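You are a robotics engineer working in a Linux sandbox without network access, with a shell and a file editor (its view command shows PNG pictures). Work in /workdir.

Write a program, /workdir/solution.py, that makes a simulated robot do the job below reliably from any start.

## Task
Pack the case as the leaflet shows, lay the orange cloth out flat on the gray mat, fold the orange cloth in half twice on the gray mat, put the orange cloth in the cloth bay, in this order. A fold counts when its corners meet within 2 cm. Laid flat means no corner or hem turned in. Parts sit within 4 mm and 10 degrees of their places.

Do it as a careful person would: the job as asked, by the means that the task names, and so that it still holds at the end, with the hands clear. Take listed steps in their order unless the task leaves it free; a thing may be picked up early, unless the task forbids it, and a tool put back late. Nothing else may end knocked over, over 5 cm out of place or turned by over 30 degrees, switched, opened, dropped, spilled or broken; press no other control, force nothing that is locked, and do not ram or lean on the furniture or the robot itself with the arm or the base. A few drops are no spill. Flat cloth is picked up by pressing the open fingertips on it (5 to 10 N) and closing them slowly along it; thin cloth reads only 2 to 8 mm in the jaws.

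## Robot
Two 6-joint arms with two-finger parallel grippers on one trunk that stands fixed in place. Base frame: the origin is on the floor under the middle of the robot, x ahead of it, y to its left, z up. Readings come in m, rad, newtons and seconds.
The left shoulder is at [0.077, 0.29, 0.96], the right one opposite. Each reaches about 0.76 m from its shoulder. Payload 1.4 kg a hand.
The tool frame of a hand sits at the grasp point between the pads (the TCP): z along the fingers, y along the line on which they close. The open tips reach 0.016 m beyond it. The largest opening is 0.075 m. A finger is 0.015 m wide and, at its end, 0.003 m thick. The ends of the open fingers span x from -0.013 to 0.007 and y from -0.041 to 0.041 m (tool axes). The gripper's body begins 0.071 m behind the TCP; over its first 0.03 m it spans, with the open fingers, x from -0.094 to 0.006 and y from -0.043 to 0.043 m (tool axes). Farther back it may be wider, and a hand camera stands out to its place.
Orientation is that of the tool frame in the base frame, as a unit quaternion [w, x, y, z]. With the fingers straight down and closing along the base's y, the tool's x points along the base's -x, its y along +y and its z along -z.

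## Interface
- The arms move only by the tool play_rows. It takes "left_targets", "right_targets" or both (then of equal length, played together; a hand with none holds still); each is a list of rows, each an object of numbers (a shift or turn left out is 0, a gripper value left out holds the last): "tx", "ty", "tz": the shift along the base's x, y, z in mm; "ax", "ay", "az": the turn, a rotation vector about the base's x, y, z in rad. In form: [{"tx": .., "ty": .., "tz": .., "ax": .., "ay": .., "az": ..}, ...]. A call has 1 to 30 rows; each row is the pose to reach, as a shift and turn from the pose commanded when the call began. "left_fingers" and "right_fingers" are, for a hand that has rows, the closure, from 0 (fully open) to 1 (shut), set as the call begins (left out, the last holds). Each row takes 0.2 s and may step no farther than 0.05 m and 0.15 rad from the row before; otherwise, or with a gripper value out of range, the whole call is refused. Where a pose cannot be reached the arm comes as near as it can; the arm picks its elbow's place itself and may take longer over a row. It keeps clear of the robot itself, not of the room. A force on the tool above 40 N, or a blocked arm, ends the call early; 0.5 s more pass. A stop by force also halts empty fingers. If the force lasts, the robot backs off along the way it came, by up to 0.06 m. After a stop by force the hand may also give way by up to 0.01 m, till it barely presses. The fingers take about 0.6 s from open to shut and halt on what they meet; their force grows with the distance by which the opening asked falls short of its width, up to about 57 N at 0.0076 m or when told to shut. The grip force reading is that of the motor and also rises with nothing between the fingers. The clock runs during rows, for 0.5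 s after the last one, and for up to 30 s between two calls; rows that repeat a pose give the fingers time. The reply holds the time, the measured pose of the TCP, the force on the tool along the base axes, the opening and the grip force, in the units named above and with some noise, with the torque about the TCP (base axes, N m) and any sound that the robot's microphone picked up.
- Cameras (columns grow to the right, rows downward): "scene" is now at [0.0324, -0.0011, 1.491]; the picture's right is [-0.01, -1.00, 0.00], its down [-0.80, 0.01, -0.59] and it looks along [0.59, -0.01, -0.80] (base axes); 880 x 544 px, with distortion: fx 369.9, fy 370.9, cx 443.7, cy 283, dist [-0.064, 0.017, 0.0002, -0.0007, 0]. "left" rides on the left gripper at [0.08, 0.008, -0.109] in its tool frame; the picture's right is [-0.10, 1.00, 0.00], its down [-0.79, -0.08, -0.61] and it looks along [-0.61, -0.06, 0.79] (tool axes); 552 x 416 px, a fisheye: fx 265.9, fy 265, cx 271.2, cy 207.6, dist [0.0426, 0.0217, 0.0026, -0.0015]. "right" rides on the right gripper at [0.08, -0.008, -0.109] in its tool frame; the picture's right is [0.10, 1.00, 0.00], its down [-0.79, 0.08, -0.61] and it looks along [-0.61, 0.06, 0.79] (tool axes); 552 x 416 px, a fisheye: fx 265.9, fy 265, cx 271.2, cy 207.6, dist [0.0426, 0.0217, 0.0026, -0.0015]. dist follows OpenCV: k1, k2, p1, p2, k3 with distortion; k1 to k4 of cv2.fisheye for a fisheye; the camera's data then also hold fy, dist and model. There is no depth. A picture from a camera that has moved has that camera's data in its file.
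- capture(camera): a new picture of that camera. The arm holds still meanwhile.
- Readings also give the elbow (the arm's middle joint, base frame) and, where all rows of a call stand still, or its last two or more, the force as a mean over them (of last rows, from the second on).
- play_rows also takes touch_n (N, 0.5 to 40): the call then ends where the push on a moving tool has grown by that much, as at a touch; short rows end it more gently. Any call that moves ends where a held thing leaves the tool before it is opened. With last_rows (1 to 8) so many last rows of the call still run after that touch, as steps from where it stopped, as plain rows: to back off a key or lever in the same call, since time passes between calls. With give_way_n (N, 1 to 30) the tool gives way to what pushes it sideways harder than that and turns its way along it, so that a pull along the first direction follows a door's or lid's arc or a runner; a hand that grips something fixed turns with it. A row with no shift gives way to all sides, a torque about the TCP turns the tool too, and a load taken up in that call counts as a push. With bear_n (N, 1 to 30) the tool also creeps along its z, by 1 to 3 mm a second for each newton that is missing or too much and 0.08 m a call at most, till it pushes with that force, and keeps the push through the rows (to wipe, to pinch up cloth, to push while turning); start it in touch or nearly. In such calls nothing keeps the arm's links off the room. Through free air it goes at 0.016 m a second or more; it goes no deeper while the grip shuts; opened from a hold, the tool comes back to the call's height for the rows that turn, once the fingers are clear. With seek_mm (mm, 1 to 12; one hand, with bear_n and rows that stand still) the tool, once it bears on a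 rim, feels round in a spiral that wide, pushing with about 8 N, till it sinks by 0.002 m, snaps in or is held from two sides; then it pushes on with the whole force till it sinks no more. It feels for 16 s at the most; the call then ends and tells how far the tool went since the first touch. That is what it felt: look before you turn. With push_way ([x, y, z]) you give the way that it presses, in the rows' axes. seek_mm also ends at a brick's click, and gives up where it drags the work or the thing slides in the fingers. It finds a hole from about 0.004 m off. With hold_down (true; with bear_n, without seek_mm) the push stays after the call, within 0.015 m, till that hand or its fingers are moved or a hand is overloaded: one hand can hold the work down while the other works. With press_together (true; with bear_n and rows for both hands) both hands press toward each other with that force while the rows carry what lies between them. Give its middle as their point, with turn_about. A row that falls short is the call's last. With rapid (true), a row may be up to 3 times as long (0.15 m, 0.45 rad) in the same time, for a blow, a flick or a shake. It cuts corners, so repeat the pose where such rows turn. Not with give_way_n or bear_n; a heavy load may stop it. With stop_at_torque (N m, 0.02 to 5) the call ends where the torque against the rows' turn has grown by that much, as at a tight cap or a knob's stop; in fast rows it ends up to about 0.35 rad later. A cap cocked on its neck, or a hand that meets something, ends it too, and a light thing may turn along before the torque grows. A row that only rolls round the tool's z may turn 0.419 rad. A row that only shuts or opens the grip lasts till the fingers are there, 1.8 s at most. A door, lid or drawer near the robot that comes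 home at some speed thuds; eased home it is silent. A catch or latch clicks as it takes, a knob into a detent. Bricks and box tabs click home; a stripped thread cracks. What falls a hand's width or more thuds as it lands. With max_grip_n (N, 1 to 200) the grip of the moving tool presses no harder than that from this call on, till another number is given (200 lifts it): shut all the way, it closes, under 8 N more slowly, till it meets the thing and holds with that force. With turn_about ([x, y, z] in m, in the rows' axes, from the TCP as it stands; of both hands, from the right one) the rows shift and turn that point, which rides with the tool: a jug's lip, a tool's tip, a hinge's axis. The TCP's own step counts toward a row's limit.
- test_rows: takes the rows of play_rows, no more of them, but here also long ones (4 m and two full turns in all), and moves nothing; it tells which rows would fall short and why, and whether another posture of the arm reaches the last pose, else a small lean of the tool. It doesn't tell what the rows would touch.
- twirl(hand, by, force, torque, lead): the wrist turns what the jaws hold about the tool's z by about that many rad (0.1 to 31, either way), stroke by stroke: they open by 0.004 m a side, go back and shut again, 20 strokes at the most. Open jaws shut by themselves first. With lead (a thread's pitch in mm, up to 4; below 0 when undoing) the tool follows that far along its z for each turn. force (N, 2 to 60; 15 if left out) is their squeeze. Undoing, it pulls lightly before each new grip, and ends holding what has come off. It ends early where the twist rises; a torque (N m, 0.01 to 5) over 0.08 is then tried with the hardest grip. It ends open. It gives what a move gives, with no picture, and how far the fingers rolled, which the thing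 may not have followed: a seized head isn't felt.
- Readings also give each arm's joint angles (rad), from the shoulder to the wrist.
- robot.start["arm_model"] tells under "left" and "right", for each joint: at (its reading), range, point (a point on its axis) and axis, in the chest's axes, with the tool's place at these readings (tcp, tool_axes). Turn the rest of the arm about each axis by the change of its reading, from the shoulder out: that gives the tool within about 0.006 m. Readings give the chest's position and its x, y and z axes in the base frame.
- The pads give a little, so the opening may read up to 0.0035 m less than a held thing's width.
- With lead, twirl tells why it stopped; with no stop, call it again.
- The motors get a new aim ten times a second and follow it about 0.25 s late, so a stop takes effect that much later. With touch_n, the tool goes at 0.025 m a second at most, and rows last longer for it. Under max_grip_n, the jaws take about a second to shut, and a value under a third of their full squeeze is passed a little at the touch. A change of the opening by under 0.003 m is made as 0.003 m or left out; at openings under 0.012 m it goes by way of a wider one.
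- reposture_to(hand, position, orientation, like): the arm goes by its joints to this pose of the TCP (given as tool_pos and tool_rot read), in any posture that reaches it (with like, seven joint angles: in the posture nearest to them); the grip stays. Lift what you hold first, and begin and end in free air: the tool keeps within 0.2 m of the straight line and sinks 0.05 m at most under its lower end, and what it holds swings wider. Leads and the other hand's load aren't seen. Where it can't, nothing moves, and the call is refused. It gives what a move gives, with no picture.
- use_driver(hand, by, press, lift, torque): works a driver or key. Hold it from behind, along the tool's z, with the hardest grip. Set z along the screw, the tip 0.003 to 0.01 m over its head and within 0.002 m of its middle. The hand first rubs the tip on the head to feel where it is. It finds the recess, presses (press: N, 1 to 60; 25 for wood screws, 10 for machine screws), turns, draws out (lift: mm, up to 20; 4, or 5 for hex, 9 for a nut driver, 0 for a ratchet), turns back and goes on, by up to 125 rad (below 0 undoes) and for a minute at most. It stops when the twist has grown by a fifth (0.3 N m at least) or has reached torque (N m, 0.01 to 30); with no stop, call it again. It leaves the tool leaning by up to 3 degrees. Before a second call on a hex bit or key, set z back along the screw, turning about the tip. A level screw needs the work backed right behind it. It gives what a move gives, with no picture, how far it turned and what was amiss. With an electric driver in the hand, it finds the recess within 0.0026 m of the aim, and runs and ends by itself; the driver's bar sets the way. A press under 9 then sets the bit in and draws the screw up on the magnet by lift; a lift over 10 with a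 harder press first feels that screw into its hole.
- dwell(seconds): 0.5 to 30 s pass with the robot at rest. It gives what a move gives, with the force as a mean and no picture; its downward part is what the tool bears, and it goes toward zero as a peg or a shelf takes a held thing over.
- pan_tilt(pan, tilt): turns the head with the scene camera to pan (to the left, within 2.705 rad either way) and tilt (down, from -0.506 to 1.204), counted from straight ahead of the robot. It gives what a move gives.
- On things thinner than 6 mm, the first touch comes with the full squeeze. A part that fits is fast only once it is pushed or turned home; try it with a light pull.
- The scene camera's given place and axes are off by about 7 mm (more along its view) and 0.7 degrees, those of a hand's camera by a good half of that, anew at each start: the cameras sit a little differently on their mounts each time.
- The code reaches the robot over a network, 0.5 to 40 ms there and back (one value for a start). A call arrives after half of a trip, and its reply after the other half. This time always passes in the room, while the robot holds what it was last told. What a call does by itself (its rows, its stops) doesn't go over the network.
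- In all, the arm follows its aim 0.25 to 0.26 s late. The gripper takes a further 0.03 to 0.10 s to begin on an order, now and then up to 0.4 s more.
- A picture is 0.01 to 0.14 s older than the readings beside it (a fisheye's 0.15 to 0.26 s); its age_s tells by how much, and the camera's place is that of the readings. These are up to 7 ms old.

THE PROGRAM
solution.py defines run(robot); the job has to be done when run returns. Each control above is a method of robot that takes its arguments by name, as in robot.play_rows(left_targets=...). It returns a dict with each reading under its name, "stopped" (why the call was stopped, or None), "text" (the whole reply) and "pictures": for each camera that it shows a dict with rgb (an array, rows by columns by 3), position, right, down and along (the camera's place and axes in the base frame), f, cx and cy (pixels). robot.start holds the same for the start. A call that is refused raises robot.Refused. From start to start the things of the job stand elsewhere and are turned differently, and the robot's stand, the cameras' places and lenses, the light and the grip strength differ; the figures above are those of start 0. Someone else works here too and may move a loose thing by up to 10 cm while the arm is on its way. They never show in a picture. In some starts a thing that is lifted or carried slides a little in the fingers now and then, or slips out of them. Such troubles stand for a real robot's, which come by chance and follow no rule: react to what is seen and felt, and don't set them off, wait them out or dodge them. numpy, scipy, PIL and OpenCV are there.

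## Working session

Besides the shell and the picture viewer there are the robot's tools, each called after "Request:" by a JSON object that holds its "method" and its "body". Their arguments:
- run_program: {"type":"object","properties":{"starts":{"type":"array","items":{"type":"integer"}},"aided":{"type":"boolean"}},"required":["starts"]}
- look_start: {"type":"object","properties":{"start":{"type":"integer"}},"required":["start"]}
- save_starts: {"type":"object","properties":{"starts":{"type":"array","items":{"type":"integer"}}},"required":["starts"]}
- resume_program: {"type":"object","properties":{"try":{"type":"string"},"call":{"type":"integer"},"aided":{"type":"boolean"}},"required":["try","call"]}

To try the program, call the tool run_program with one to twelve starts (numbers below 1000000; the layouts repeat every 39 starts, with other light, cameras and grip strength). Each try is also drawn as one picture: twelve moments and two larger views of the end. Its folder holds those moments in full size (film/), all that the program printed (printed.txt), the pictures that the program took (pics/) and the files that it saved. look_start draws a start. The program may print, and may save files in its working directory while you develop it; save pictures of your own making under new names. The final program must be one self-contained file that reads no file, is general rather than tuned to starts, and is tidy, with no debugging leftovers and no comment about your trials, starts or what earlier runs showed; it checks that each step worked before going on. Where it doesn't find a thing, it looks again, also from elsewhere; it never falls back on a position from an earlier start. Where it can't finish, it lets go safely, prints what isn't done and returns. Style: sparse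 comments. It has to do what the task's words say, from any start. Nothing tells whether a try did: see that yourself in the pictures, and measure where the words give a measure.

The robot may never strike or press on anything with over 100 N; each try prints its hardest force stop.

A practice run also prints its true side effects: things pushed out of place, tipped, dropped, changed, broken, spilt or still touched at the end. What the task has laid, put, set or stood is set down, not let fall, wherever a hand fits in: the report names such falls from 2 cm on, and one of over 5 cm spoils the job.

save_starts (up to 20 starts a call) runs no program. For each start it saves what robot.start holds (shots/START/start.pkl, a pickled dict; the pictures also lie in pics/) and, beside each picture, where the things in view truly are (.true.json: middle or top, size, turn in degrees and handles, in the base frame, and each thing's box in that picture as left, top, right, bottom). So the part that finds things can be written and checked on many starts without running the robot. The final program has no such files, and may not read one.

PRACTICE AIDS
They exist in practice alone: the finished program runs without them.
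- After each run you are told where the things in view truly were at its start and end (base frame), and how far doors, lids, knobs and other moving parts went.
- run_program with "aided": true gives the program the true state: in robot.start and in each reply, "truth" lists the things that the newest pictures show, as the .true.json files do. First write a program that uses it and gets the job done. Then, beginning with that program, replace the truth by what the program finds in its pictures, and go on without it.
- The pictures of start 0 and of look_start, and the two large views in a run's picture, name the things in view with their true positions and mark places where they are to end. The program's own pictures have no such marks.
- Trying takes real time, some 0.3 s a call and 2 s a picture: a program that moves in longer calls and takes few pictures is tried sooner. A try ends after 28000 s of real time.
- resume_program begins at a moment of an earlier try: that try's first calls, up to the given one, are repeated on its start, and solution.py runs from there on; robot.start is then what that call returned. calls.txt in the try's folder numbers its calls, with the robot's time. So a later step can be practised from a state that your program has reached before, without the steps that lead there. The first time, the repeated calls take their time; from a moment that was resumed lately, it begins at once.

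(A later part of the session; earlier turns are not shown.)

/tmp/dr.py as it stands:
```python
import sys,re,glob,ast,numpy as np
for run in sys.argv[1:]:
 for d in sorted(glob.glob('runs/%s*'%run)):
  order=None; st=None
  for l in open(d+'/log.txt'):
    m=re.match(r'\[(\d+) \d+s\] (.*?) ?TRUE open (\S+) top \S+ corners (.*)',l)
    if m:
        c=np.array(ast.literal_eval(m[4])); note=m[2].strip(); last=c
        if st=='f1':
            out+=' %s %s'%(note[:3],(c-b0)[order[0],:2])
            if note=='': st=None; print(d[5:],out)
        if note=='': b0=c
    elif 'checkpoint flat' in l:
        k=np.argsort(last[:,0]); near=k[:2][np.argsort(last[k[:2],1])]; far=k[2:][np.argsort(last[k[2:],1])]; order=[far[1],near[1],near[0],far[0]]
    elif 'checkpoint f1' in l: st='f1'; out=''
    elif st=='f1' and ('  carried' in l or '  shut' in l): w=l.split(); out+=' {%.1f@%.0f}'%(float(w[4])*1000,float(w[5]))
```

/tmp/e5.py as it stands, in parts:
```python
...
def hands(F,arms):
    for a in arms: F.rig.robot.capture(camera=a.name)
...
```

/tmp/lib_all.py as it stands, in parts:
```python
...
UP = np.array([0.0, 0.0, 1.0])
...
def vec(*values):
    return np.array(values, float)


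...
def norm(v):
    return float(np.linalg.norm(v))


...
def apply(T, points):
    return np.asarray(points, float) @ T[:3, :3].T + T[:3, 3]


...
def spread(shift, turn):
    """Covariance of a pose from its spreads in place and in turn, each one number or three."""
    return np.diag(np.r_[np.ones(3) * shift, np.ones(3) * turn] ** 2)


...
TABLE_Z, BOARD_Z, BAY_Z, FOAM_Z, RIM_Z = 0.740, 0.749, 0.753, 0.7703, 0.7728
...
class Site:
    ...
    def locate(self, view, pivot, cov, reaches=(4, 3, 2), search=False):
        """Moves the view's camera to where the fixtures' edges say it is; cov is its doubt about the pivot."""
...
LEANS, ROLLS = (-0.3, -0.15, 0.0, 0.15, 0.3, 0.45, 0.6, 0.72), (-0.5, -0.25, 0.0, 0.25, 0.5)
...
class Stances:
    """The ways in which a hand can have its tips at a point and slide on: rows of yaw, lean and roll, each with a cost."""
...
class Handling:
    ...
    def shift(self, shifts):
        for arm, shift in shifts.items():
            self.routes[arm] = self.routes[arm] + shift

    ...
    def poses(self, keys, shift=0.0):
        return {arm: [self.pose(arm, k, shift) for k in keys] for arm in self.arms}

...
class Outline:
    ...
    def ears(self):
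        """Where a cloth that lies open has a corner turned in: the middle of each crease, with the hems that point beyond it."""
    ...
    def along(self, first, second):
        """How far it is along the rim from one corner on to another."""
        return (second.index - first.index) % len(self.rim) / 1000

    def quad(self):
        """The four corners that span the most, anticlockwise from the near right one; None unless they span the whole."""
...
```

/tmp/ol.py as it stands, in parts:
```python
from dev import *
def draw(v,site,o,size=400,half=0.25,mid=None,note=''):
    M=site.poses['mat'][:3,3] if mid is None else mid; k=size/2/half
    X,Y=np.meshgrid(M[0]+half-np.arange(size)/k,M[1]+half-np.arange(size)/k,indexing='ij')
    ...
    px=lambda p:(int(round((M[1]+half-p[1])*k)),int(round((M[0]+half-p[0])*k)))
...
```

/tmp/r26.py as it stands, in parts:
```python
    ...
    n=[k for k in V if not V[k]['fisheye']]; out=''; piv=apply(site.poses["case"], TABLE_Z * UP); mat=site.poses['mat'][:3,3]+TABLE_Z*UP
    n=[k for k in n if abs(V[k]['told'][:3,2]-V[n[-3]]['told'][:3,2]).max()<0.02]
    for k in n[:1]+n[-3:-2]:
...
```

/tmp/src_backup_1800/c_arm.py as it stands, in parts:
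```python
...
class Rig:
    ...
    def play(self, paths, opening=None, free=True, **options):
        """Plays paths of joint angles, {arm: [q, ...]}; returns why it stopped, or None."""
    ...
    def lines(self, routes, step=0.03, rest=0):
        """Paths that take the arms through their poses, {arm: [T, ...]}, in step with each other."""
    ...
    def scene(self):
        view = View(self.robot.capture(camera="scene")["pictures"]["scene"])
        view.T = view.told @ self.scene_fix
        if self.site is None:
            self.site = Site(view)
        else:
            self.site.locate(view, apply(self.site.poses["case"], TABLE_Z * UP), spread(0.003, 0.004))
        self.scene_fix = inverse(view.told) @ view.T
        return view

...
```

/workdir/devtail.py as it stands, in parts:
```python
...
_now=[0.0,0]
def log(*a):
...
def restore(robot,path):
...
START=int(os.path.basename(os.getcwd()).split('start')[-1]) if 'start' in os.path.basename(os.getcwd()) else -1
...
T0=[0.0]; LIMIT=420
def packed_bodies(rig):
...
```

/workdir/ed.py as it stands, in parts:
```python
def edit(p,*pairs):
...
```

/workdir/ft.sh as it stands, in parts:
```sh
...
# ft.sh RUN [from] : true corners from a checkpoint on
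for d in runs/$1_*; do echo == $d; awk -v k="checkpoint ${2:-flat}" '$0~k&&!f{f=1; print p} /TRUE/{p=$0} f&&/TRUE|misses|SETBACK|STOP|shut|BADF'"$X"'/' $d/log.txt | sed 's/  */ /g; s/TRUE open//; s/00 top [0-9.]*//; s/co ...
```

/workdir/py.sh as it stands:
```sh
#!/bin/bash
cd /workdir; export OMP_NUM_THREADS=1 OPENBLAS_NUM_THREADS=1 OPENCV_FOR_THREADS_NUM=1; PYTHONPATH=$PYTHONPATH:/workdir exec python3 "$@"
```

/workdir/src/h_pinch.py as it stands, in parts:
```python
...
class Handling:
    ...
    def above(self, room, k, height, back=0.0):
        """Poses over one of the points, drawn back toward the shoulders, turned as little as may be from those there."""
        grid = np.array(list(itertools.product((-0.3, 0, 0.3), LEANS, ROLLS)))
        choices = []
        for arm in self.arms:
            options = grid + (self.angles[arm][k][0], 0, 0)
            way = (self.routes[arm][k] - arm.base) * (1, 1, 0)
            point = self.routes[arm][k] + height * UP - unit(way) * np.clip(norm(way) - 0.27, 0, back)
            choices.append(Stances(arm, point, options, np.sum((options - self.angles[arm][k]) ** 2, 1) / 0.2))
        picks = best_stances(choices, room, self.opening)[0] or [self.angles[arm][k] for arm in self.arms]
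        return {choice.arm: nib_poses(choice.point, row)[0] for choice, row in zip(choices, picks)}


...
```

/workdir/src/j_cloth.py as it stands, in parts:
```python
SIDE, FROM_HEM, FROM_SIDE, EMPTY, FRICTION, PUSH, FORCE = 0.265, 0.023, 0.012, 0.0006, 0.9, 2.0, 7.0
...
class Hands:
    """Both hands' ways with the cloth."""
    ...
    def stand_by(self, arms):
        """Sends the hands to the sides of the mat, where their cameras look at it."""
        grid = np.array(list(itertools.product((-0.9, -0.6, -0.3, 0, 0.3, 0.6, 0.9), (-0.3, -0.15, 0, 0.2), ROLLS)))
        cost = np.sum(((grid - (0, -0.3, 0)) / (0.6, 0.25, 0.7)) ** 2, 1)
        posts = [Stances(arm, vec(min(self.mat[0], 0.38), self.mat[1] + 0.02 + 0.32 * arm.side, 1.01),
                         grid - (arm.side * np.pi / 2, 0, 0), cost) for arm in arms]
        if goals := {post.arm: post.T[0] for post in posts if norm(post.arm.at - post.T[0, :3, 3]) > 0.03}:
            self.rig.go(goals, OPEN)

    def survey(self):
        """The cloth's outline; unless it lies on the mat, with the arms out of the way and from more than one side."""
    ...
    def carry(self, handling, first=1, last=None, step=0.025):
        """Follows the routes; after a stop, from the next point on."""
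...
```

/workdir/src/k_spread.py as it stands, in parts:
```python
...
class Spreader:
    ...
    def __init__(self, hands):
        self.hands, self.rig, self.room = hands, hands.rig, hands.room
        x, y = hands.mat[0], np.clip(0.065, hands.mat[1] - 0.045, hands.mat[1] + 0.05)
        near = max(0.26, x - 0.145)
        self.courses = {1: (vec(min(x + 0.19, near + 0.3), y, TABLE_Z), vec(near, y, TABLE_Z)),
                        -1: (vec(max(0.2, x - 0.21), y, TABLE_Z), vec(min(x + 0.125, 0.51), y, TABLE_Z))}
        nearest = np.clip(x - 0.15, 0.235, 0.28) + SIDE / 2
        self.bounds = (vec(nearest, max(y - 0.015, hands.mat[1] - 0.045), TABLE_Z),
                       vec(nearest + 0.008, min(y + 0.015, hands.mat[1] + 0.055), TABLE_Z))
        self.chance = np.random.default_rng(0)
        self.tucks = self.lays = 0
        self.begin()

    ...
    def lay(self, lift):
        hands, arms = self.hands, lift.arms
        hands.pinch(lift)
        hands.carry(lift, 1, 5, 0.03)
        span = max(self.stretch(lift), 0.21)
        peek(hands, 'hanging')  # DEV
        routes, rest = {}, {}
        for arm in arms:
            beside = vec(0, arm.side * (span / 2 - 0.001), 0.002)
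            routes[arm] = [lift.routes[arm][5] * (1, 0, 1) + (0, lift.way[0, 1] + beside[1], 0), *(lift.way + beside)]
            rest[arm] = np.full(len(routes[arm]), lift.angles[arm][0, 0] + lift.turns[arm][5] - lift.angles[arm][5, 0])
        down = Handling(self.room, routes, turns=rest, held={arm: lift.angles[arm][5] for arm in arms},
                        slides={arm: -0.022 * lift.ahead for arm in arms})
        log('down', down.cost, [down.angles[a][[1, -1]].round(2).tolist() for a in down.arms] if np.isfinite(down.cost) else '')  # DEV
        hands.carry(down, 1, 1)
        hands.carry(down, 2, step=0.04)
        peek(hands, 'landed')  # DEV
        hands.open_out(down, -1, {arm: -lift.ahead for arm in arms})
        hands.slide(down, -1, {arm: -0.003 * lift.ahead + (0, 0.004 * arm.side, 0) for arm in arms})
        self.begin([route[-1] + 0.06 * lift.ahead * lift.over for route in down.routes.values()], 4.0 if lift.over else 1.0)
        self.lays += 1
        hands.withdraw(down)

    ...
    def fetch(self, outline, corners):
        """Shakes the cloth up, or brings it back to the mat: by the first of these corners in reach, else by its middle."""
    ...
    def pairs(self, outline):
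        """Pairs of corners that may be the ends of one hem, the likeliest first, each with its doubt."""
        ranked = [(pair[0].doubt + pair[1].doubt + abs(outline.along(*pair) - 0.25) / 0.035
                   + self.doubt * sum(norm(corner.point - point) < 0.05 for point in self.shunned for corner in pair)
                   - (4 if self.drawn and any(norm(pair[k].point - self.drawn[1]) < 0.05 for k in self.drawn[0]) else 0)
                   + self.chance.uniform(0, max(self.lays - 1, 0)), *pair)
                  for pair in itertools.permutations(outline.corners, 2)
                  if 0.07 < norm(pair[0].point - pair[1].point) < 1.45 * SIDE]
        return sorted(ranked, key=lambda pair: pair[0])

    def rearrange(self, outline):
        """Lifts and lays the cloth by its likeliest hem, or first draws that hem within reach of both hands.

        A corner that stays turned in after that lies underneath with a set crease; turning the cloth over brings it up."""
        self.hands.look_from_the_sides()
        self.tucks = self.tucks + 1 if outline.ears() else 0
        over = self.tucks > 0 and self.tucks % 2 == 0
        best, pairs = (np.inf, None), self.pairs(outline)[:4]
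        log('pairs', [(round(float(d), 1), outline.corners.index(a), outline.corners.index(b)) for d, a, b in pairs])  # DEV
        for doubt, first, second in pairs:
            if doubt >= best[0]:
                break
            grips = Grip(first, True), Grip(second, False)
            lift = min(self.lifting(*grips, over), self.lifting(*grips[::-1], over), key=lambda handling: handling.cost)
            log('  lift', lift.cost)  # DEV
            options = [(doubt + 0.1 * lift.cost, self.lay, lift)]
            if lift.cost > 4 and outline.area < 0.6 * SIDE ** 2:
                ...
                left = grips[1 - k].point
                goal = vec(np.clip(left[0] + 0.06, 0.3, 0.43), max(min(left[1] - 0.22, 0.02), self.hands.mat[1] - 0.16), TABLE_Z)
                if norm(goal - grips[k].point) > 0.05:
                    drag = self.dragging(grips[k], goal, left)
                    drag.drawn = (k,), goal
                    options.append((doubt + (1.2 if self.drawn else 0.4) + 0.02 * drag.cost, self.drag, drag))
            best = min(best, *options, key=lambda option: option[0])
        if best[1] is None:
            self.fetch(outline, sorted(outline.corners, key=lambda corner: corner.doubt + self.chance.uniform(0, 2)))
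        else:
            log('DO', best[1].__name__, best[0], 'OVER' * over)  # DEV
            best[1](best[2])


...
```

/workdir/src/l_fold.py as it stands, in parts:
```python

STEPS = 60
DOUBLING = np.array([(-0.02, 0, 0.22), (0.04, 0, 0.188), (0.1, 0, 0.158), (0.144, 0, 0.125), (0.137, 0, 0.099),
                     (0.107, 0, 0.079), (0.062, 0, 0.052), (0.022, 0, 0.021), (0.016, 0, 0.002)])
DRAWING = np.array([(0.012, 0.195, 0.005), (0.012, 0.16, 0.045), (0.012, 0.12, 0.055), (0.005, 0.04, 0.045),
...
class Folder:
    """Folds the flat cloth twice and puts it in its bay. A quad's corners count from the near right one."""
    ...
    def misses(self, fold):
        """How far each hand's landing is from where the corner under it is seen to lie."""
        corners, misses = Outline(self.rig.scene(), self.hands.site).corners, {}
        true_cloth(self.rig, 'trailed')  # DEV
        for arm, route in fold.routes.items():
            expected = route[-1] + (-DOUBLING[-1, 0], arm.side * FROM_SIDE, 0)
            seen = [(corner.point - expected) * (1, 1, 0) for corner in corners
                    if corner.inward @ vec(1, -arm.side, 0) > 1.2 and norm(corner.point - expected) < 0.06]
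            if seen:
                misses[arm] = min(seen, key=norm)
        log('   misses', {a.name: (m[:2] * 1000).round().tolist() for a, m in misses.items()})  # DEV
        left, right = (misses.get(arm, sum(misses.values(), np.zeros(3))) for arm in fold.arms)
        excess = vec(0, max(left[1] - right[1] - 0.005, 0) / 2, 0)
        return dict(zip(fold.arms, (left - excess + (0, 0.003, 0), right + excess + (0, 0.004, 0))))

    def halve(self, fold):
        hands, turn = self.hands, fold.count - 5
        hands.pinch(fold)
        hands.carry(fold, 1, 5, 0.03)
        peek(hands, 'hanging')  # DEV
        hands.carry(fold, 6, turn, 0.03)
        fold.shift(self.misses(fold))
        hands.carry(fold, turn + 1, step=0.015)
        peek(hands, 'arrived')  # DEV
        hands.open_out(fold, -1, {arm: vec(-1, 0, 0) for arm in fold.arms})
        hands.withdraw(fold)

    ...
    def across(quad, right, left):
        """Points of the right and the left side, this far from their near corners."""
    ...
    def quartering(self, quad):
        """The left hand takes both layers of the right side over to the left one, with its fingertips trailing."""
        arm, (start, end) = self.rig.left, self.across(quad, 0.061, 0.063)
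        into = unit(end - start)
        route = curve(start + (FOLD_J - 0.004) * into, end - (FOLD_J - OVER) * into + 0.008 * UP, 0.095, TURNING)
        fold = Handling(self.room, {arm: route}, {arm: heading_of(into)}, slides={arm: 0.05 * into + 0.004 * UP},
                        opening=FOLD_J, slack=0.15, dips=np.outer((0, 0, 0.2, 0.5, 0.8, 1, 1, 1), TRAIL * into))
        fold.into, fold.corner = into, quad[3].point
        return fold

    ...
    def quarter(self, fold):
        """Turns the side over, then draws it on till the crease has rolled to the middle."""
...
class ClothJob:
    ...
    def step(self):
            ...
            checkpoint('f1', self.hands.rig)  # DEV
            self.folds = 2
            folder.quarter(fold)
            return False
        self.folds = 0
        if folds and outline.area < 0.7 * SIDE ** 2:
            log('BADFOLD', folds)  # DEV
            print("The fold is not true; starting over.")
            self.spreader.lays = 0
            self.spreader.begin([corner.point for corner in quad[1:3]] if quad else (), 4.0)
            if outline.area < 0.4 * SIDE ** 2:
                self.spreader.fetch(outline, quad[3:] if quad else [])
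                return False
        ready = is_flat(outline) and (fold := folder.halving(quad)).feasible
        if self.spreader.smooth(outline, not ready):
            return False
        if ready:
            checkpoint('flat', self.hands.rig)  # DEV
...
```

```bash
cd /workdir; sed -i 's/    n=\[k for k in n if abs/    if len(n)<5: continue\n    n=[k for k in n if abs/; s/04\[345\]/04[45]/' /tmp/r26.py; ./py.sh /tmp/r26.py | paste - - | cut -c1-200
```

```text
044_start15  | 27 0.77 -> 0.78  [-0.  0.] 0.2s | 188 0.30 -> 0.30  [0.  0.1] 0.2s	044_start16  | 28 0.69 -> 0.69  [-0.1 -0. ] 0.2s | 168 0.24 -> 0.24  [-0.  0.] 0.2s
044_start17  | 27 0.71 -> 0.71  [-0. -0.] 0.2s | 189 0.24 -> 0.23  [0. 0.] 0.2s	044_start18  | 27 0.75 -> 0.76  [-0. -0.] 0.2s | 221 0.39 -> 0.37  [ 0. -0.] 0.2s
044_start20  | 27 0.74 -> 0.72  [ 0. -0.] 0.2s | 225 0.36 -> 0.37  [ 0. -0.] 0.2s	044_start21  | 27 0.72 -> 0.73  [ 0. -0.] 0.2s | 214 0.28 -> 0.28  [ 0. -0.] 0.2s
044_start22  | 27 0.73 -> 0.71  [-0.  0.] 0.2s | 271 0.73 -> 0.74  [ 0. -0.] 0.2s	044_start23  | 29 0.68 -> 0.68  [-0.  0.] 0.2s | 270 0.44 -> 0.45  [ 0. -0.] 0.2s
044_start24  | 27 0.68 -> 0.68  [0.1 0. ] 0.2s | 277 0.33 -> 0.33  [ 0.1 -0.1] 0.2s	044_start26  | 28 0.59 -> 0.60  [ 0.  -0.1] 0.2s | 264 0.59 -> 0.59  [0.  0.1] 0.2s
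044_start27  | 28 0.68 -> 0.67  [ 0.1 -0. ] 0.2s | 307 0.33 -> 0.33  [0. 0.] 0.3s	044_start29  | 27 0.67 -> 0.67  [-0. -0.] 0.2s | 177 0.26 -> 0.26  [-0.  0.] 0.2s
045_start0  | 6 0.68 -> 0.67  [ 0.  -0.1] 0.3s | 144 0.67 -> 0.67  [-0.1 -0. ] 0.2s	045_start1  | 6 0.68 -> 0.69  [ 0. -0.] 0.2s | 151 0.70 -> 0.66  [0. 0.] 0.2s
045_start11  | 6 0.70 -> 0.69  [0.1 0. ] 0.2s | 277 0.69 -> 0.70  [0.  0.1] 0.2s	045_start14  | 6 0.75 -> 0.74  [0. 0.] 0.2s | 278 0.73 -> 0.74  [ 0. -0.] 0.2s
045_start19  | 6 0.71 -> 0.71  [-0. -0.] 0.3s | 118 0.71 -> 0.72  [-0. -0.] 0.2s	045_start25  | 6 0.22 -> 0.71  [11.2 -6.2] 0.2s | 277 0.17 -> 0.59  [10.8  0.2] 0.2s
045_start32  | 6 0.66 -> 0.66  [-0.  0.] 0.3s | 244 0.68 -> 0.69  [-0. -0.] 0.3s	045_start33  | 6 0.68 -> 0.69  [-0.1 -0.1] 0.3s | 137 0.69 -> 0.69  [ 0. -0.] 0.3s
045_start35  | 6 0.71 -> 0.73  [0. 0.] 0.3s | 262 0.60 -> 0.60  [ 0. -0.] 0.3s	045_start4  | 6 0.71 -> 0.69  [-0.  0.] 0.2s | 142 0.69 -> 0.70  [-0.  0.] 0.2s
045_start7  | 6 0.74 -> 0.74  [-0. -0.] 0.2s | 125 0.76 -> 0.75  [0. 0.] 0.2s	045_start8  | 6 0.67 -> 0.67  [ 0. -0.] 0.2s | 236 0.68 -> 0.68  [ 0. -0.] 0.2s
```

```bash
cd /workdir; python3 rel.py 040 041 042 043 | sed 's/| hel[^|]*//g; s/| shu[^|]*//g' | cut -c1-200; python3 f1.py 040 041 042 043 | cut -c1-50
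```

```text
043_start1  {3.6@13} | arr 5,0,-1 7,-10,21 14,-49,31 [59] | - 4,0,0 1,-6,5 -4,-15,4 [17] L138 121 131 134 | arr 2,-2,1 1,-14,2 -2,-27,2 [27] | bay 3,-1,1 1,-13,1 -2,-26,1 [26]
043_start10  {3.3@11} | arr 9,-1,2 8,-19,31 17,-24,25 [38] | - 7,-1,2 2,-10,4 1,-24,1 [24] L138 133 132 136 | arr 4,-1,2 1,-19,4 -2,-35,2 [35] | bay 4,-1,2 0,-19,3 -3,-36,1 [36]
043_start12  {3.4@16} | arr 10,-1,1 8,-55,22 34,-65,19 [75] | - 10,1,1 -11,-9,7 -8,-11,7 [24] L136 125 141 127 | arr 7,1,1 -11,-18,7 -7,-21,8 [27] | bay 9,2,1 -10,-16,6 -6,-18,7 [26]
043_start13  {2.8@10} | arr 4,-1,3 4,-35,28 6,-45,32 [55] | - 3,-1,3 -2,-15,7 -3,-14,14 [20] L135 133 130 133 | arr 1,-2,5 0,-21,10 -3,-34,11 [35] | bay 1,-1,4 0,-19,9 -3,-30,9 [31]
043_start2  {7.5@31} | arr 4,-2,2 4,-8,24 -7,-155,-1 [155] | - 3,-2,3 4,-1,9 -8,-156,0 [156] L137 130 131 178 BAD
043_start5  {8.7@47} | arr 14,1,2 9,-7,31 25,-11,28 [39] | - 13,2,3 5,1,5 12,0,7 [13] L137 133 139 129 | arr 13,7,4 6,6,4 7,-15,3 [22] | bay 13,7,4 6,5,4 5,-19,3 [27]
043_start1 LT [ 8 -1 -2] RT [ 9 -3  1] B moved sin
043_start10 LT [10 -3  1] RT [ 5 -3 -1] B moved si
043_start12 LT [10 -1  1] RT [ 3 -1  0] B moved si
043_start13 LT [ 6 -1  2] RT [8 2 1] B moved since
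043_start2 LT [ 4 -3  3] RT [ 6 -6  0] B moved sin
043_start5 LT [14  0  2] RT [5 0 4] B moved since 
[ 9.  -1.   1.5  5.5 -2.   0.5] [3.2 1.1 1.6 2.  2
```

```bash
cd /workdir; cat > e_tmp.py <<'E'
from ed import *
edit('c_arm.py',
 ("""            self.site.locate(view, apply(self.site.poses["case"], TABLE_Z * UP), spread(0.003, 0.004))
""","""            pivot = apply(self.site.poses["case"], TABLE_Z * UP)
            if self.site.locate(view, pivot, spread(0.003, 0.004)).share < 0.5:
                self.site.locate(view, pivot, spread(0.008, 0.012), search=True)
"""))
edit('j_cloth.py',
 ("""(-0.3, -0.15, 0, 0.2), ROLLS)))
        cost = np.sum(((grid - (0, -0.3, 0)) / (0.6, 0.25, 0.7)) ** 2, 1)
        posts = [Stances(arm, vec(min(self.mat[0], 0.38), self.mat[1] + 0.02 + 0.32 * arm.side, 1.01),""",
  """LEANS, ROLLS)))
        cost = np.sum(((grid - (0, 0.6, 0)) / (0.6, 0.2, 0.7)) ** 2, 1)
        posts = [Stances(arm, vec(min(self.mat[0], 0.38), self.mat[1] + 0.28 * arm.side, 1.0),"""))
edit('k_spread.py',
 ("""        self.tucks = self.lays = 0
""","""        self.tucks, self.areas = 0, []
"""),
 ("""        self.lays += 1
""",""),
 ("""        ranked = [(pair[0].doubt + pair[1].doubt + abs(outline.along(*pair) - 0.25) / 0.035
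                   + self.doubt * sum(norm(corner.point - point) < 0.05 for point in self.shunned for corner in pair)
                   - (4 if self.drawn and any(norm(pair[k].point - self.drawn[1]) < 0.05 for k in self.drawn[0]) else 0)
                   + self.chance.uniform(0, max(self.lays - 1, 0)), *pair)
""","""        shunned = [(point, self.doubt) for point in self.shunned] + [(ear.tip, 3.0) for ear in outline.ears()]
        ranked = [(pair[0].doubt + pair[1].doubt + abs(outline.along(*pair) - 0.25) / 0.035
                   + sum(doubt for point, doubt in shunned for corner in pair if norm(corner.point - point) < 0.05)
                   - (4 if self.drawn and any(norm(pair[k].point - self.drawn[1]) < 0.05 for k in self.drawn[0]) else 0), *pair)
"""),
 ("""        best, pairs = (np.inf, None), self.pairs(outline)[:4]
""","""        self.areas = [*self.areas[-2:], outline.area / SIDE ** 2]
        stalled = len(self.areas) == 3 and np.ptp(self.areas) < 0.07 and not over
        best, pairs = (np.inf, None), [] if stalled else self.pairs(outline)[:4]
"""),
 ("""            self.fetch(outline, sorted(outline.corners, key=lambda corner: corner.doubt + self.chance.uniform(0, 2)))
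""","""            self.areas = []
            self.fetch(outline, sorted(outline.corners, key=lambda corner: corner.doubt + self.chance.uniform(0, 1)))
"""))
edit('l_fold.py',
 ("""        return dict(zip(fold.arms, (left - excess + (0, 0.003, 0), right + excess + (0, 0.004, 0))))""",
  """        return dict(zip(fold.arms, (left - excess, right + excess))), len(misses) == 2"""),
 ("""is from where the corner under it is seen to lie.\"\"\"""","""is from where the corner under it is seen to lie, and whether both are seen.\"\"\""""),
 ("""if corner.inward @ vec(1, -arm.side, 0) > 1.2 and norm""","""if corner.flaw < 2 and corner.inward @ vec(1, -arm.side, 0) > 1.2 and norm"""),
 ("""        hands.carry(fold, 6, turn, 0.03)
        fold.shift(self.misses(fold))
""","""        for again in (True, True, False):
            hands.carry(fold, 6, turn, 0.03)
            misses, sound = self.misses(fold)
            if sound or not again:
                break
            self.rig.play(self.rig.lines(fold.poses(range(turn, 4, -1), 0.015 * UP), rest=2))
        fold.shift(misses)
"""),
 ("""            self.spreader.lays = 0
""","""            self.spreader.areas = []
"""),
 ("self.across(quad, 0.061, 0.063)","self.across(quad, GRIP_AT, GRIP_AT + 0.002)"),
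 ("STEPS = 60\n","STEPS = 60\nGRIP_AT = 0.061\n"))
E
python3 e_tmp.py; grep -n "lays" src/*.py; grep -B1 -A12 "def thaw" devtail.py | head -3; cat > /tmp/x.py <<'E'
PICS=('shut',)
def experiment(robot):
    global GRIP_AT
    GRIP_AT=0.05
    rig,_=restore(robot,'/workdir/runs/045_start%d/cp_f1.pkl'%START); T0[0]=_now[0]
    H=Hands(rig,packed_bodies(rig)); F=Folder(H); q=H.survey().quad(); F.quarter(F.quartering(q)); H.survey()
E
./mk.sh /tmp/x.py; for s in 1 4 14; do grep "checkpoint f1" runs/045_start$s/log.txt; grep -A40 -m1 "checkpoint f1" runs/045_start$s/log.txt | grep -E "top TRUE|extent" | cut -c1-150; done
```

```text
src/c_arm.py:210:        """Plays paths of joint angles, {arm: [q, ...]}; returns why it stopped, or None."""
src/k_spread.py:186:        """Lifts and lays the cloth by its likeliest hem, or first draws that hem within reach of both hands.

def thaw(robot,n):
    """go on from a resumed moment that has no checkpoint"""
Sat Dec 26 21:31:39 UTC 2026
[130 228s] checkpoint f1 call 130
[145 252s]    extent (np.float64(-0.13965207119652512), np.float64(0.010043874744047585))
[145 252s] top TRUE open 0.2900 top 0.8530 corners [[-118, 110, 1], [-112, -13, 100], [-87, 47, 86], [-110, 115, 2]]
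[147 254s]    extent (np.float64(-0.12920674103910354), np.float64(0.011965809820170816))
[149 256s]    extent (np.float64(-0.11894843180701642), np.float64(0.01209086867911998))
[151 257s]    extent (np.float64(-0.11399319827416202), np.float64(0.012038013062381872))
[123 206s] checkpoint f1 call 123
[138 229s]    extent (np.float64(-0.1353240616885527), np.float64(0.010519722187875653))
[138 229s] top TRUE open 0.2600 top 0.8630 corners [[-67, 8, 117], [-94, 143, 3], [-82, 151, 1], [-76, 91, 92]]
[140 232s]    extent (np.float64(-0.12057171789691462), np.float64(0.014596012839464644))
[142 233s]    extent (np.float64(-0.1085831142748581), np.float64(0.02661450859098992))
[91 163s] checkpoint f1 call 91
[257 427s] checkpoint f1 call 257
[106 186s]    extent (np.float64(-0.13830716024718318), np.float64(0.007351305945316678))
[106 186s] top TRUE open 0.2500 top 0.8650 corners [[-100, 102, 3], [-105, 97, 4], [-105, -17, 101], [-84, 36, 98]]
[108 188s]    extent (np.float64(-0.12347547816084553), np.float64(0.01848239764466085))
[110 190s]    extent (np.float64(-0.11178829105302743), np.float64(0.03031094117224608))
```

Request:
{"method": "resume_program", "body": {"try": "045_start4", "call": 123, "aided": true}}

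```text
start 4: the program ran to its end; ended at 247 s after 29 calls; force stops 0; side effects: none; picture: runs/046_start4/film.png
truly, at the start (base frame, m): splicing block middle [0.289, -0.515, 0.761], turned -138.0 degrees; leader roll middle [0.519, -0.376, 0.757], turned -172.0 degrees; leader roll middle [0.383, -0.537, 0.748], turned 70.0 degrees; splicing roll middle [0.512, -0.541, 0.748], turned -126.0 degrees; head brush middle [0.44, -0.449, 0.784], turned -168.0 degrees; oil bottle middle [0.449, -0.583, 0.777], turned -101.0 degrees; head cleaner bottle middle [0.427, -0.373, 0.787], turned -105.0 degrees; swab tube middle [0.365, -0.408, 0.788], turned 50.0 degrees; orange cloth middle [0.349, 0.141, 0.754], its own corners [[0.34, 0.259, 0.741], [0.364, 0.176, 0.741], [0.417, 0.072, 0.741], [0.421, 0.143, 0.741]], 25% lying open; gray mat top [0.395, 0.09, 0.74], turned -90.0 degrees; cloth bay top [0.458, -0.232, 0.753], turned -90.0 degrees; case board middle [0.395, -0.31, 0.744], turned -90.0 degrees; tape care case middle [0.395, -0.232, 0.774], turned -90.0 degrees
truly, at the end (base frame, m): splicing block middle [0.289, -0.515, 0.761], turned -138.0 degrees; leader roll middle [0.519, -0.376, 0.757], turned -172.0 degrees; leader roll middle [0.383, -0.537, 0.748], turned 70.0 degrees; splicing roll middle [0.512, -0.541, 0.748], turned -126.0 degrees; head brush middle [0.44, -0.449, 0.784], turned -168.0 degrees; oil bottle middle [0.449, -0.583, 0.777], turned -101.0 degrees; head cleaner bottle middle [0.427, -0.373, 0.787], turned -105.0 degrees; swab tube middle [0.365, -0.408, 0.788], turned 50.0 degrees; orange cloth middle [0.354, 0.181, 0.746], its own corners [[0.315, 0.246, 0.76], [0.307, 0.251, 0.742], [0.31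, 0.263, 0.742], [0.295, 0.252, 0.741]], 26% lying open; gray mat top [0.395, 0.09, 0.74], turned -90.0 degrees; cloth bay top [0.458, -0.232, 0.753], turned -90.0 degrees; case board middle [0.395, -0.31, 0.744], turned -90.0 degrees; tape care case middle [0.395, -0.232, 0.774], turned -90.0 degrees
```

Request:
{"method": "resume_program", "body": {"try": "045_start1", "call": 130, "aided": true}}

```text
start 1: the program ran to its end; ended at 270 s after 29 calls; force stops 0; side effects: none; picture: runs/047_start1/film.png
truly, at the start (base frame, m): splicing block middle [0.281, -0.46, 0.764], turned 0.0 degrees; leader roll middle [0.391, -0.452, 0.757], turned -102.0 degrees; leader roll middle [0.277, -0.382, 0.757], turned -90.0 degrees; splicing roll middle [0.264, -0.542, 0.748], turned 60.0 degrees; head brush middle [0.487, -0.444, 0.784], turned 154.0 degrees; oil bottle middle [0.412, -0.58, 0.777], turned 1.0 degrees; head cleaner bottle middle [0.544, -0.425, 0.787], turned 130.0 degrees; swab tube middle [0.45, -0.544, 0.755], turned 178.0 degrees; orange cloth middle [0.388, 0.194, 0.758], its own corners [[0.372, 0.286, 0.741], [0.399, 0.211, 0.741], [0.457, 0.119, 0.741], [0.3, 0.17, 0.741]], 27% lying open; gray mat top [0.395, 0.09, 0.74], turned -90.0 degrees; cloth bay top [0.458, -0.232, 0.753], turned -90.0 degrees; case board middle [0.395, -0.31, 0.744], turned -90.0 degrees; tape care case middle [0.395, -0.232, 0.774], turned -90.0 degrees
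truly, at the end (base frame, m): splicing block middle [0.281, -0.46, 0.764], turned 0.0 degrees; leader roll middle [0.391, -0.452, 0.757], turned -102.0 degrees; leader roll middle [0.277, -0.382, 0.757], turned -90.0 degrees; splicing roll middle [0.264, -0.542, 0.748], turned 60.0 degrees; head brush middle [0.487, -0.444, 0.784], turned 154.0 degrees; oil bottle middle [0.412, -0.58, 0.777], turned 1.0 degrees; head cleaner bottle middle [0.544, -0.425, 0.787], turned 130.0 degrees; swab tube middle [0.45, -0.544, 0.755], turned 178.0 degrees; orange cloth middle [0.338, 0.154, 0.744], its own corners [[0.28, 0.223, 0.741], [0.269, 0.203, 0.755], [0.264, 0.204, 0.741], [0.287, 0.229, 0.742]], 28% lying open; gray mat top [0.395, 0.09, 0.74], turned -90.0 degrees; cloth bay top [0.458, -0.232, 0.753], turned -90.0 degrees; case board middle [0.395, -0.31, 0.744], turned -90.0 degrees
```

Request:
{"method": "resume_program", "body": {"try": "045_start14", "call": 91, "aided": true}}

```text
start 14: the program ran to its end; ended at 201 s after 27 calls; force stops 0; side effects: none; picture: runs/048_start14/film.png
truly, at the start (base frame, m): splicing block middle [0.511, -0.567, 0.755], turned -23.0 degrees; leader roll middle [0.322, -0.386, 0.757], turned -176.0 degrees; leader roll middle [0.249, -0.382, 0.757], turned -94.0 degrees; splicing roll middle [0.512, -0.372, 0.757], turned 104.0 degrees; head brush middle [0.424, -0.572, 0.775], turned -146.0 degrees; oil bottle middle [0.441, -0.395, 0.786], turned 39.0 degrees; head cleaner bottle middle [0.339, -0.573, 0.778], turned -35.0 degrees; swab tube middle [0.379, -0.535, 0.755], turned 23.0 degrees; orange cloth middle [0.332, 0.104, 0.757], its own corners [[0.341, 0.222, 0.743],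 [0.343, 0.125, 0.741], [0.399, 0.035, 0.741], [0.235, 0.097, 0.74]], 28% lying open; gray mat top [0.395, 0.09, 0.74], turned -90.0 degrees; cloth bay top [0.458, -0.232, 0.753], turned -90.0 degrees; case board middle [0.395, -0.31, 0.744], turned -90.0 degrees; tape care case middle [0.395, -0.232, 0.774], turned -90.0 degrees
truly, at the end (base frame, m): splicing block middle [0.511, -0.567, 0.755], turned -23.0 degrees; leader roll middle [0.322, -0.386, 0.757], turned -176.0 degrees; leader roll middle [0.249, -0.382, 0.757], turned -94.0 degrees; splicing roll middle [0.512, -0.372, 0.757], turned 104.0 degrees; head brush middle [0.424, -0.572, 0.775], turned -146.0 degrees; oil bottle middle [0.441, -0.395, 0.786], turned 39.0 degrees; head cleaner bottle middle [0.339, -0.573, 0.778], turned -35.0 degrees; swab tube middle [0.379, -0.535, 0.755], turned 23.0 degrees; orange cloth middle [0.345, 0.11, 0.748], its own corners [[0.293, 0.198, 0.743], [0.289, 0.191, 0.745], [0.244, 0.039, 0.741], [0.285, 0.164, 0.745]], 33% lying open; gray mat top [0.395, 0.09, 0.74], turned -90.0 degrees; cloth bay top [0.458, -0.232, 0.753], turned -90.0 degrees; case board middle [0.395, -0.31, 0.744], turned -90.0 degrees
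```

```bash
cd /workdir; cat > f2.sh <<'E'
for d in $(ls -dt runs/*/ | head -${1:-3} | sort); do echo $d; grep -E "TRUE|SETB|Trace|Error" $d/log.txt | python3 -c "
import sys,re,ast,numpy as np
o=None;out=''
for l in sys.stdin:
    m=re.match(r'\[(\d+) \d+s\] (.*?) ?TRUE open (\S+) top \S+ corners (.*)',l)
    if not m: print(l[:100]); continue
    c=np.array(ast.literal_eval(m[4]))
    if o is None:
        k=np.argsort(c[:,1]); o=[*k[2:][np.argsort(c[k[2:],0])],*k[:2]]
    r=c[o]-c[o[0]]; out+=' | %s %s %s'%(m[1],m[2].strip()[:3],' '.join('%d,%d,%d'%tuple(p) for p in r[1:]))
print(out,[int(np.linalg.norm(c[:,None]-c,axis=2).max())])
"; done
E
sh f2.sh
```

```text
runs/046_start4/
 | 125  13,7,-2 -12,-259,-2 -17,-251,-2 | 137 shu 13,7,-2 21,-248,0 2,-249,-2 | 140 top 9,12,-2 37,-124,110 23,-131,119 | 142 arr 9,12,-2 44,-41,27 38,-31,51 | 144 arr 8,12,-1 37,-43,27 31,-34,50 | 152  3,12,0 8,-5,18 -12,1,-1 [28]
runs/047_start1/
 | 132  7,6,1 11,-259,0 10,-256,0 | 144 shu 7,5,1 21,-254,0 15,-254,9 | 147 top 8,5,1 3,-125,103 12,-82,99 | 149 arr 8,6,1 7,-52,29 -11,-22,14 | 151 arr 8,6,1 7,-48,29 -11,-17,15 | 159  7,6,1 -11,-20,14 -16,-19,0 [34]
runs/048_start14/
 | 259  4,6,-3 -10,-253,-5 -11,-245,-4 | 271 shu 5,5,-2 0,-247,8 -13,-236,13 | 274 top 5,5,-2 -33,-180,-4 25,-64,75 | 276 arr 4,5,-1 -42,-153,-3 -2,-24,-2 | 284  4,7,-2 -45,-152,-4 -4,-27,0 [166]
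```

```bash
cd /workdir; grep -E "extent|shut l|press " runs/04[678]_*/log.txt | cut -c1-200; NOC=1 HALF=0.19 ./py.sh osheet.py v/a.png 5 340 046_start4:125,137,140,142,152 047_start1:132,144,147,149,159 048_start14:259,271,274,276,284 2>&1 | tail -2
```

```text
runs/046_start4/log.txt:[125 207s] press [('left', [-56, -101], [-0.06, 0.0, -0.02], [-0.06, 0.0, 0.7])] cost 0.0197
runs/046_start4/log.txt:[136 227s]   shut left 0.0062 24.8000
runs/046_start4/log.txt:[140 230s]    extent (np.float64(-0.13105229162816467), np.float64(0.013260204177451157))
runs/046_start4/log.txt:[142 233s]    extent (np.float64(-0.12028967508211864), np.float64(0.01708782751636751))
runs/046_start4/log.txt:[144 234s]    extent (np.float64(-0.10849337907649066), np.float64(0.030362692663667572))
runs/047_start1/log.txt:[132 229s] press [('left', [-58, -139], [0.04, 0.0, -0.02], [0.04, 0.0, 0.7])] cost 0.0197
runs/047_start1/log.txt:[143 250s]   shut left 0.0026 7.5000
runs/047_start1/log.txt:[147 254s]    extent (np.float64(-0.1317242538835417), np.float64(0.018298057022904667))
runs/047_start1/log.txt:[149 256s]    extent (np.float64(-0.12461196058858635), np.float64(0.020340594420201058))
runs/047_start1/log.txt:[151 258s]    extent (np.float64(-0.110054523399263), np.float64(0.03176041995868298))
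runs/048_start14/log.txt:[259 164s] press [('left', [-66, -144], [-0.05, 0.0, -0.02], [-0.05, 0.0, 0.7])] cost 0.0197
runs/048_start14/log.txt:[270 184s]   shut left 0.0068 28.5000
runs/048_start14/log.txt:[274 187s]    extent (np.float64(-0.21165680411786048), np.float64(0.005570489553404883))
runs/048_start14/log.txt:[276 189s]    extent (np.float64(-0.17962228945328906), np.float64(0.013557437778837526))
```

View /workdir/v/a.png

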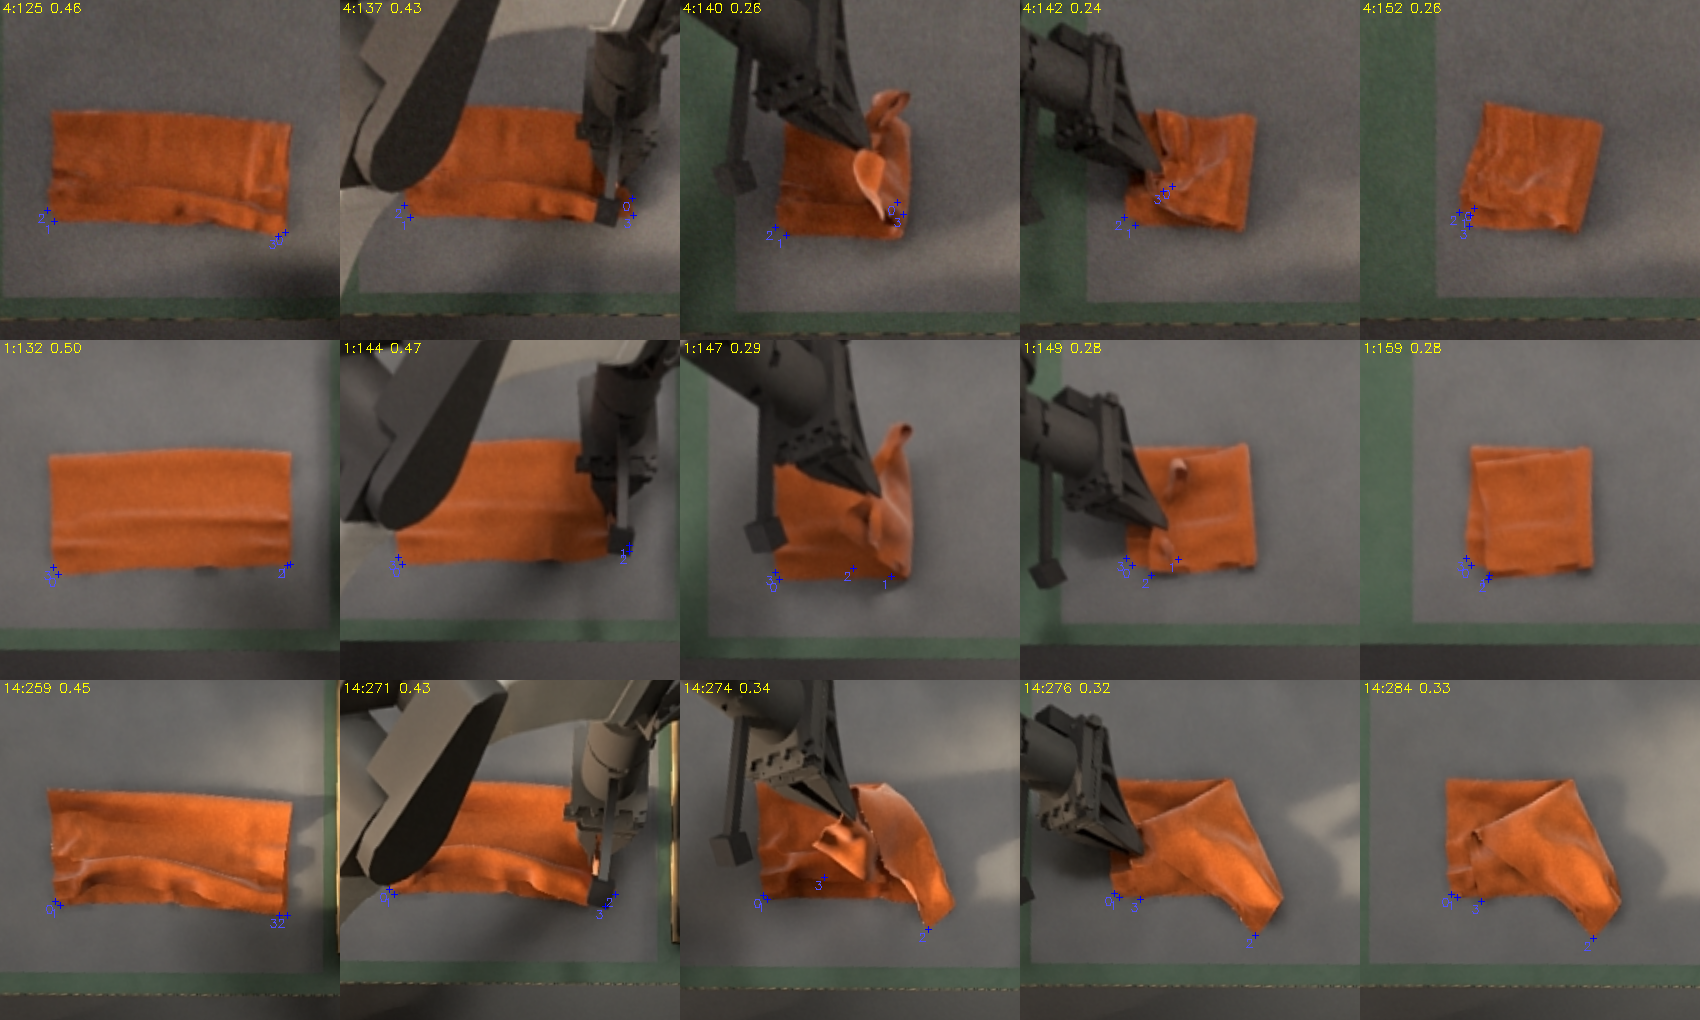

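```bash
cd /workdir; cat f1.py; cat > /tmp/f1r.py <<'E'
import subprocess,re,numpy as np,sys
rows=[]
for run in sys.argv[1:]:
  for l in subprocess.run(['python3','f1.py',run],capture_output=True,text=True).stdout.split('\n'):
    if 'LT' not in l or 'start11' in l or 'start25' in l: continue
    n=[float(x) for x in re.findall(r'-?\d+\.?\d*',l.split('LT')[1])]
    if len(n)<16: continue
    b=3.5 if run=='045' else 0
    rows.append([n[0],n[1],n[3],n[4],n[12],n[13]+b,n[14],n[15]+b,b,n[6],n[8]])
R=np.array(rows); dy=(R[:,5]+R[:,7])/2; dx=R[:,4]-R[:,6]; mx=(R[:,4]+R[:,6])/2
A=np.c_[np.ones(len(R)),dy,dx,mx,R[:,8]]
for name,y in (('diff x',R[:,0]-R[:,2]),('mean x',(R[:,0]+R[:,2])/2),('mean y',(R[:,1]+R[:,3])/2),('diff y',R[:,1]-R[:,3])):
    p=np.linalg.lstsq(A,y,rcond=None)[0]; print(name,'1,dy,dx,mx,bias',p.round(2),'resid',(y-A@p).std().round(1),'of',y.std().round(1),len(y))
print(dy.mean(),dy.std(),dx.mean(),dx.std(),mx.mean(),mx.std())
E
python3 /tmp/f1r.py 043 044 045; ./py.sh /tmp/cr2.py 044 2>&1 | cut -c1-60 | head -12; for s in 0 1 4 7 14 19 33; do grep -A14 "checkpoint f1" runs/045_start$s/log.txt >/dev/null; grep -E "extent" runs/045_start$s/log.txt | sed 's/np.float64//g' | awk -F'[(),]+' '{printf "%d,%d ", $2*1000, $3*1000}'; echo; done; python3 /tmp/dr.py 045
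```

```text
# fold 1 result: LT-LB, RT-RB
import sys,re,glob,ast,numpy as np
A=[]
for run in sys.argv[1:]:
  for d in sorted(glob.glob('runs/%s*'%run)):
    order=None
    for l in open(d+'/log.txt'):
        m=re.match(r'\[(\d+) \d+s\] (.*?) ?TRUE open (\S+) top \S+ corners (.*)',l)
        if m:
            c=np.array(ast.literal_eval(m[4])); note=m[2].strip(); last=c
            if order is not None and note=='trailed': tr=c
            if order is not None and note=='':
                r=np.r_[c[order[1]]-c[order[0]],c[order[2]]-c[order[3]]]; A.append(r)
                print(d[5:],'LT',r[:3],'RT',r[3:],'B moved since trailed',(c-tr)[order[0],:2],(c-tr)[order[3],:2],'spans T,B',c[order[1],1]-c[order[2],1],c[order[0],1]-c[order[3],1],ms); order=None
        elif 'misses' in l: ms=l.split('misses')[1].strip().replace("'left':",'').replace("'right':",'').replace('.0','')
        elif 'checkpoint flat' in l:
            k=np.argsort(last[:,0]); near=k[:2][np.argsort(last[k[:2],1])]; far=k[2:][np.argsort(last[k[2:],1])]; order=[far[1],near[1],near[0],far[0]]
A=np.array(A); print(np.median(A,0),A.std(0).round(1))
diff x 1,dy,dx,mx,bias [-1.38  0.91 -0.26 -0.08  1.86] resid 5.0 of 9.0 26
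mean x 1,dy,dx,mx,bias [ 4.18  0.05  0.12 -0.19 -0.94] resid 2.6 of 3.0 26
mean y 1,dy,dx,mx,bias [ 0.83 -0.03  0.13  0.27  1.18] resid 1.6 of 3.1 26
diff y 1,dy,dx,mx,bias [-2.63 -0.1  -0.   -0.46  0.29] resid 2.7 of 3.0 26
2.9038461538461537 6.899023385134961 -1.5384615384615385 6.552925179060636 -7.653846153846154 3.521279353306645
044_start15 [-135. -135. -136.    2.   -1.] [-117. -117. -11
044_start16 [-136. -137. -135.    4.    4.] [-124. -122. -12
044_start17 [-136. -139. -101.    3.    2.] [-123. -122. -12
044_start18 [-136. -136.  -97.    7.    7.] [-119. -118. -11
044_start20 [-140. -140.  -91.    6.    4.] [-118. -117. -11
044_start21 [-134. -133.  -95.    9.    9.] [-121. -120. -12
044_start23 [-138. -138. -134.    3.    2.] [-120. -120. -11
044_start24 [-139. -140. -141.    2.   -1.] [-121. -121. -12
044_start26 [-128. -130.  -96.    3.    3.] [-116. -116. -11
044_start26 [-136. -138. -139.    2.   -2.] [-123. -124. -11
044_start27 [-133. -132. -134.    1.    1.] [-119. -118. -11
044_start29 [-136. -137. -114.    4.    5.] [-122. -122. -11
-130,0 -123,0 -114,0 
-139,0 -129,0 -118,0 -113,0 
-135,0 -120,0 -108,0 
-140,0 -128,0 -120,0 
-138,0 -123,0 -111,0 -134,0 -123,0 -120,0 -117,0 
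-135,0 -126,0 -117,0 -116,0 
-138,0 -123,0 -121,0 
045_start0  {2.6@13} shu [0 1] {2.6@14} top [1 4] {2.6@13} arr [1 6] {2.6@14} arr [-1 14] {23.7@0}  [-2 13]
045_start1  {3.4@11} shu [1 2] {3.1@11} top [1 7] {3.1@11} arr [1 8] {3.1@10} arr [0 8] {3.1@10} arr [0 8] {24.0@0}  [0 8]
045_start14  {2.2@58} shu [0 1] {2.2@58} top [0 3] {2.2@58} arr [0 6] {2.2@58} arr [ 1 17] {24.2@0}  [ 1 18]
045_start14  {3.1@7} shu [0 0] {3.1@6} top [1 2] {3.1@6} arr [2 3] {3.1@6} arr [2 4] {3.1@6} arr [2 4] {24.0@0}  [2 4]
045_start19  {2.8@6} shu [1 1] {2.8@5} top [1 5] {2.8@5} arr [1 5] {2.8@5} arr [1 5] {2.8@5} arr [1 5] {23.8@0}  [1 5]
045_start33  {2.7@50} shu [ 0 -1] {2.7@50} top [ 0 -1] {2.7@50} arr [ 0 -1] {2.7@49} arr [-1 -1] {24.3@0}  [-1 -1]
045_start4  {2.7@8} shu [0 0] {2.7@7} top [1 1] {2.7@7} arr [1 5] {2.7@8} arr [ 2 17] {23.8@0}  [ 2 18]
045_start7  {2.9@9} shu [1 1] {2.7@8} top [1 1] {2.7@8} arr [1 1] {2.7@8} arr [1 2] {23.7@0}  [0 2]
```

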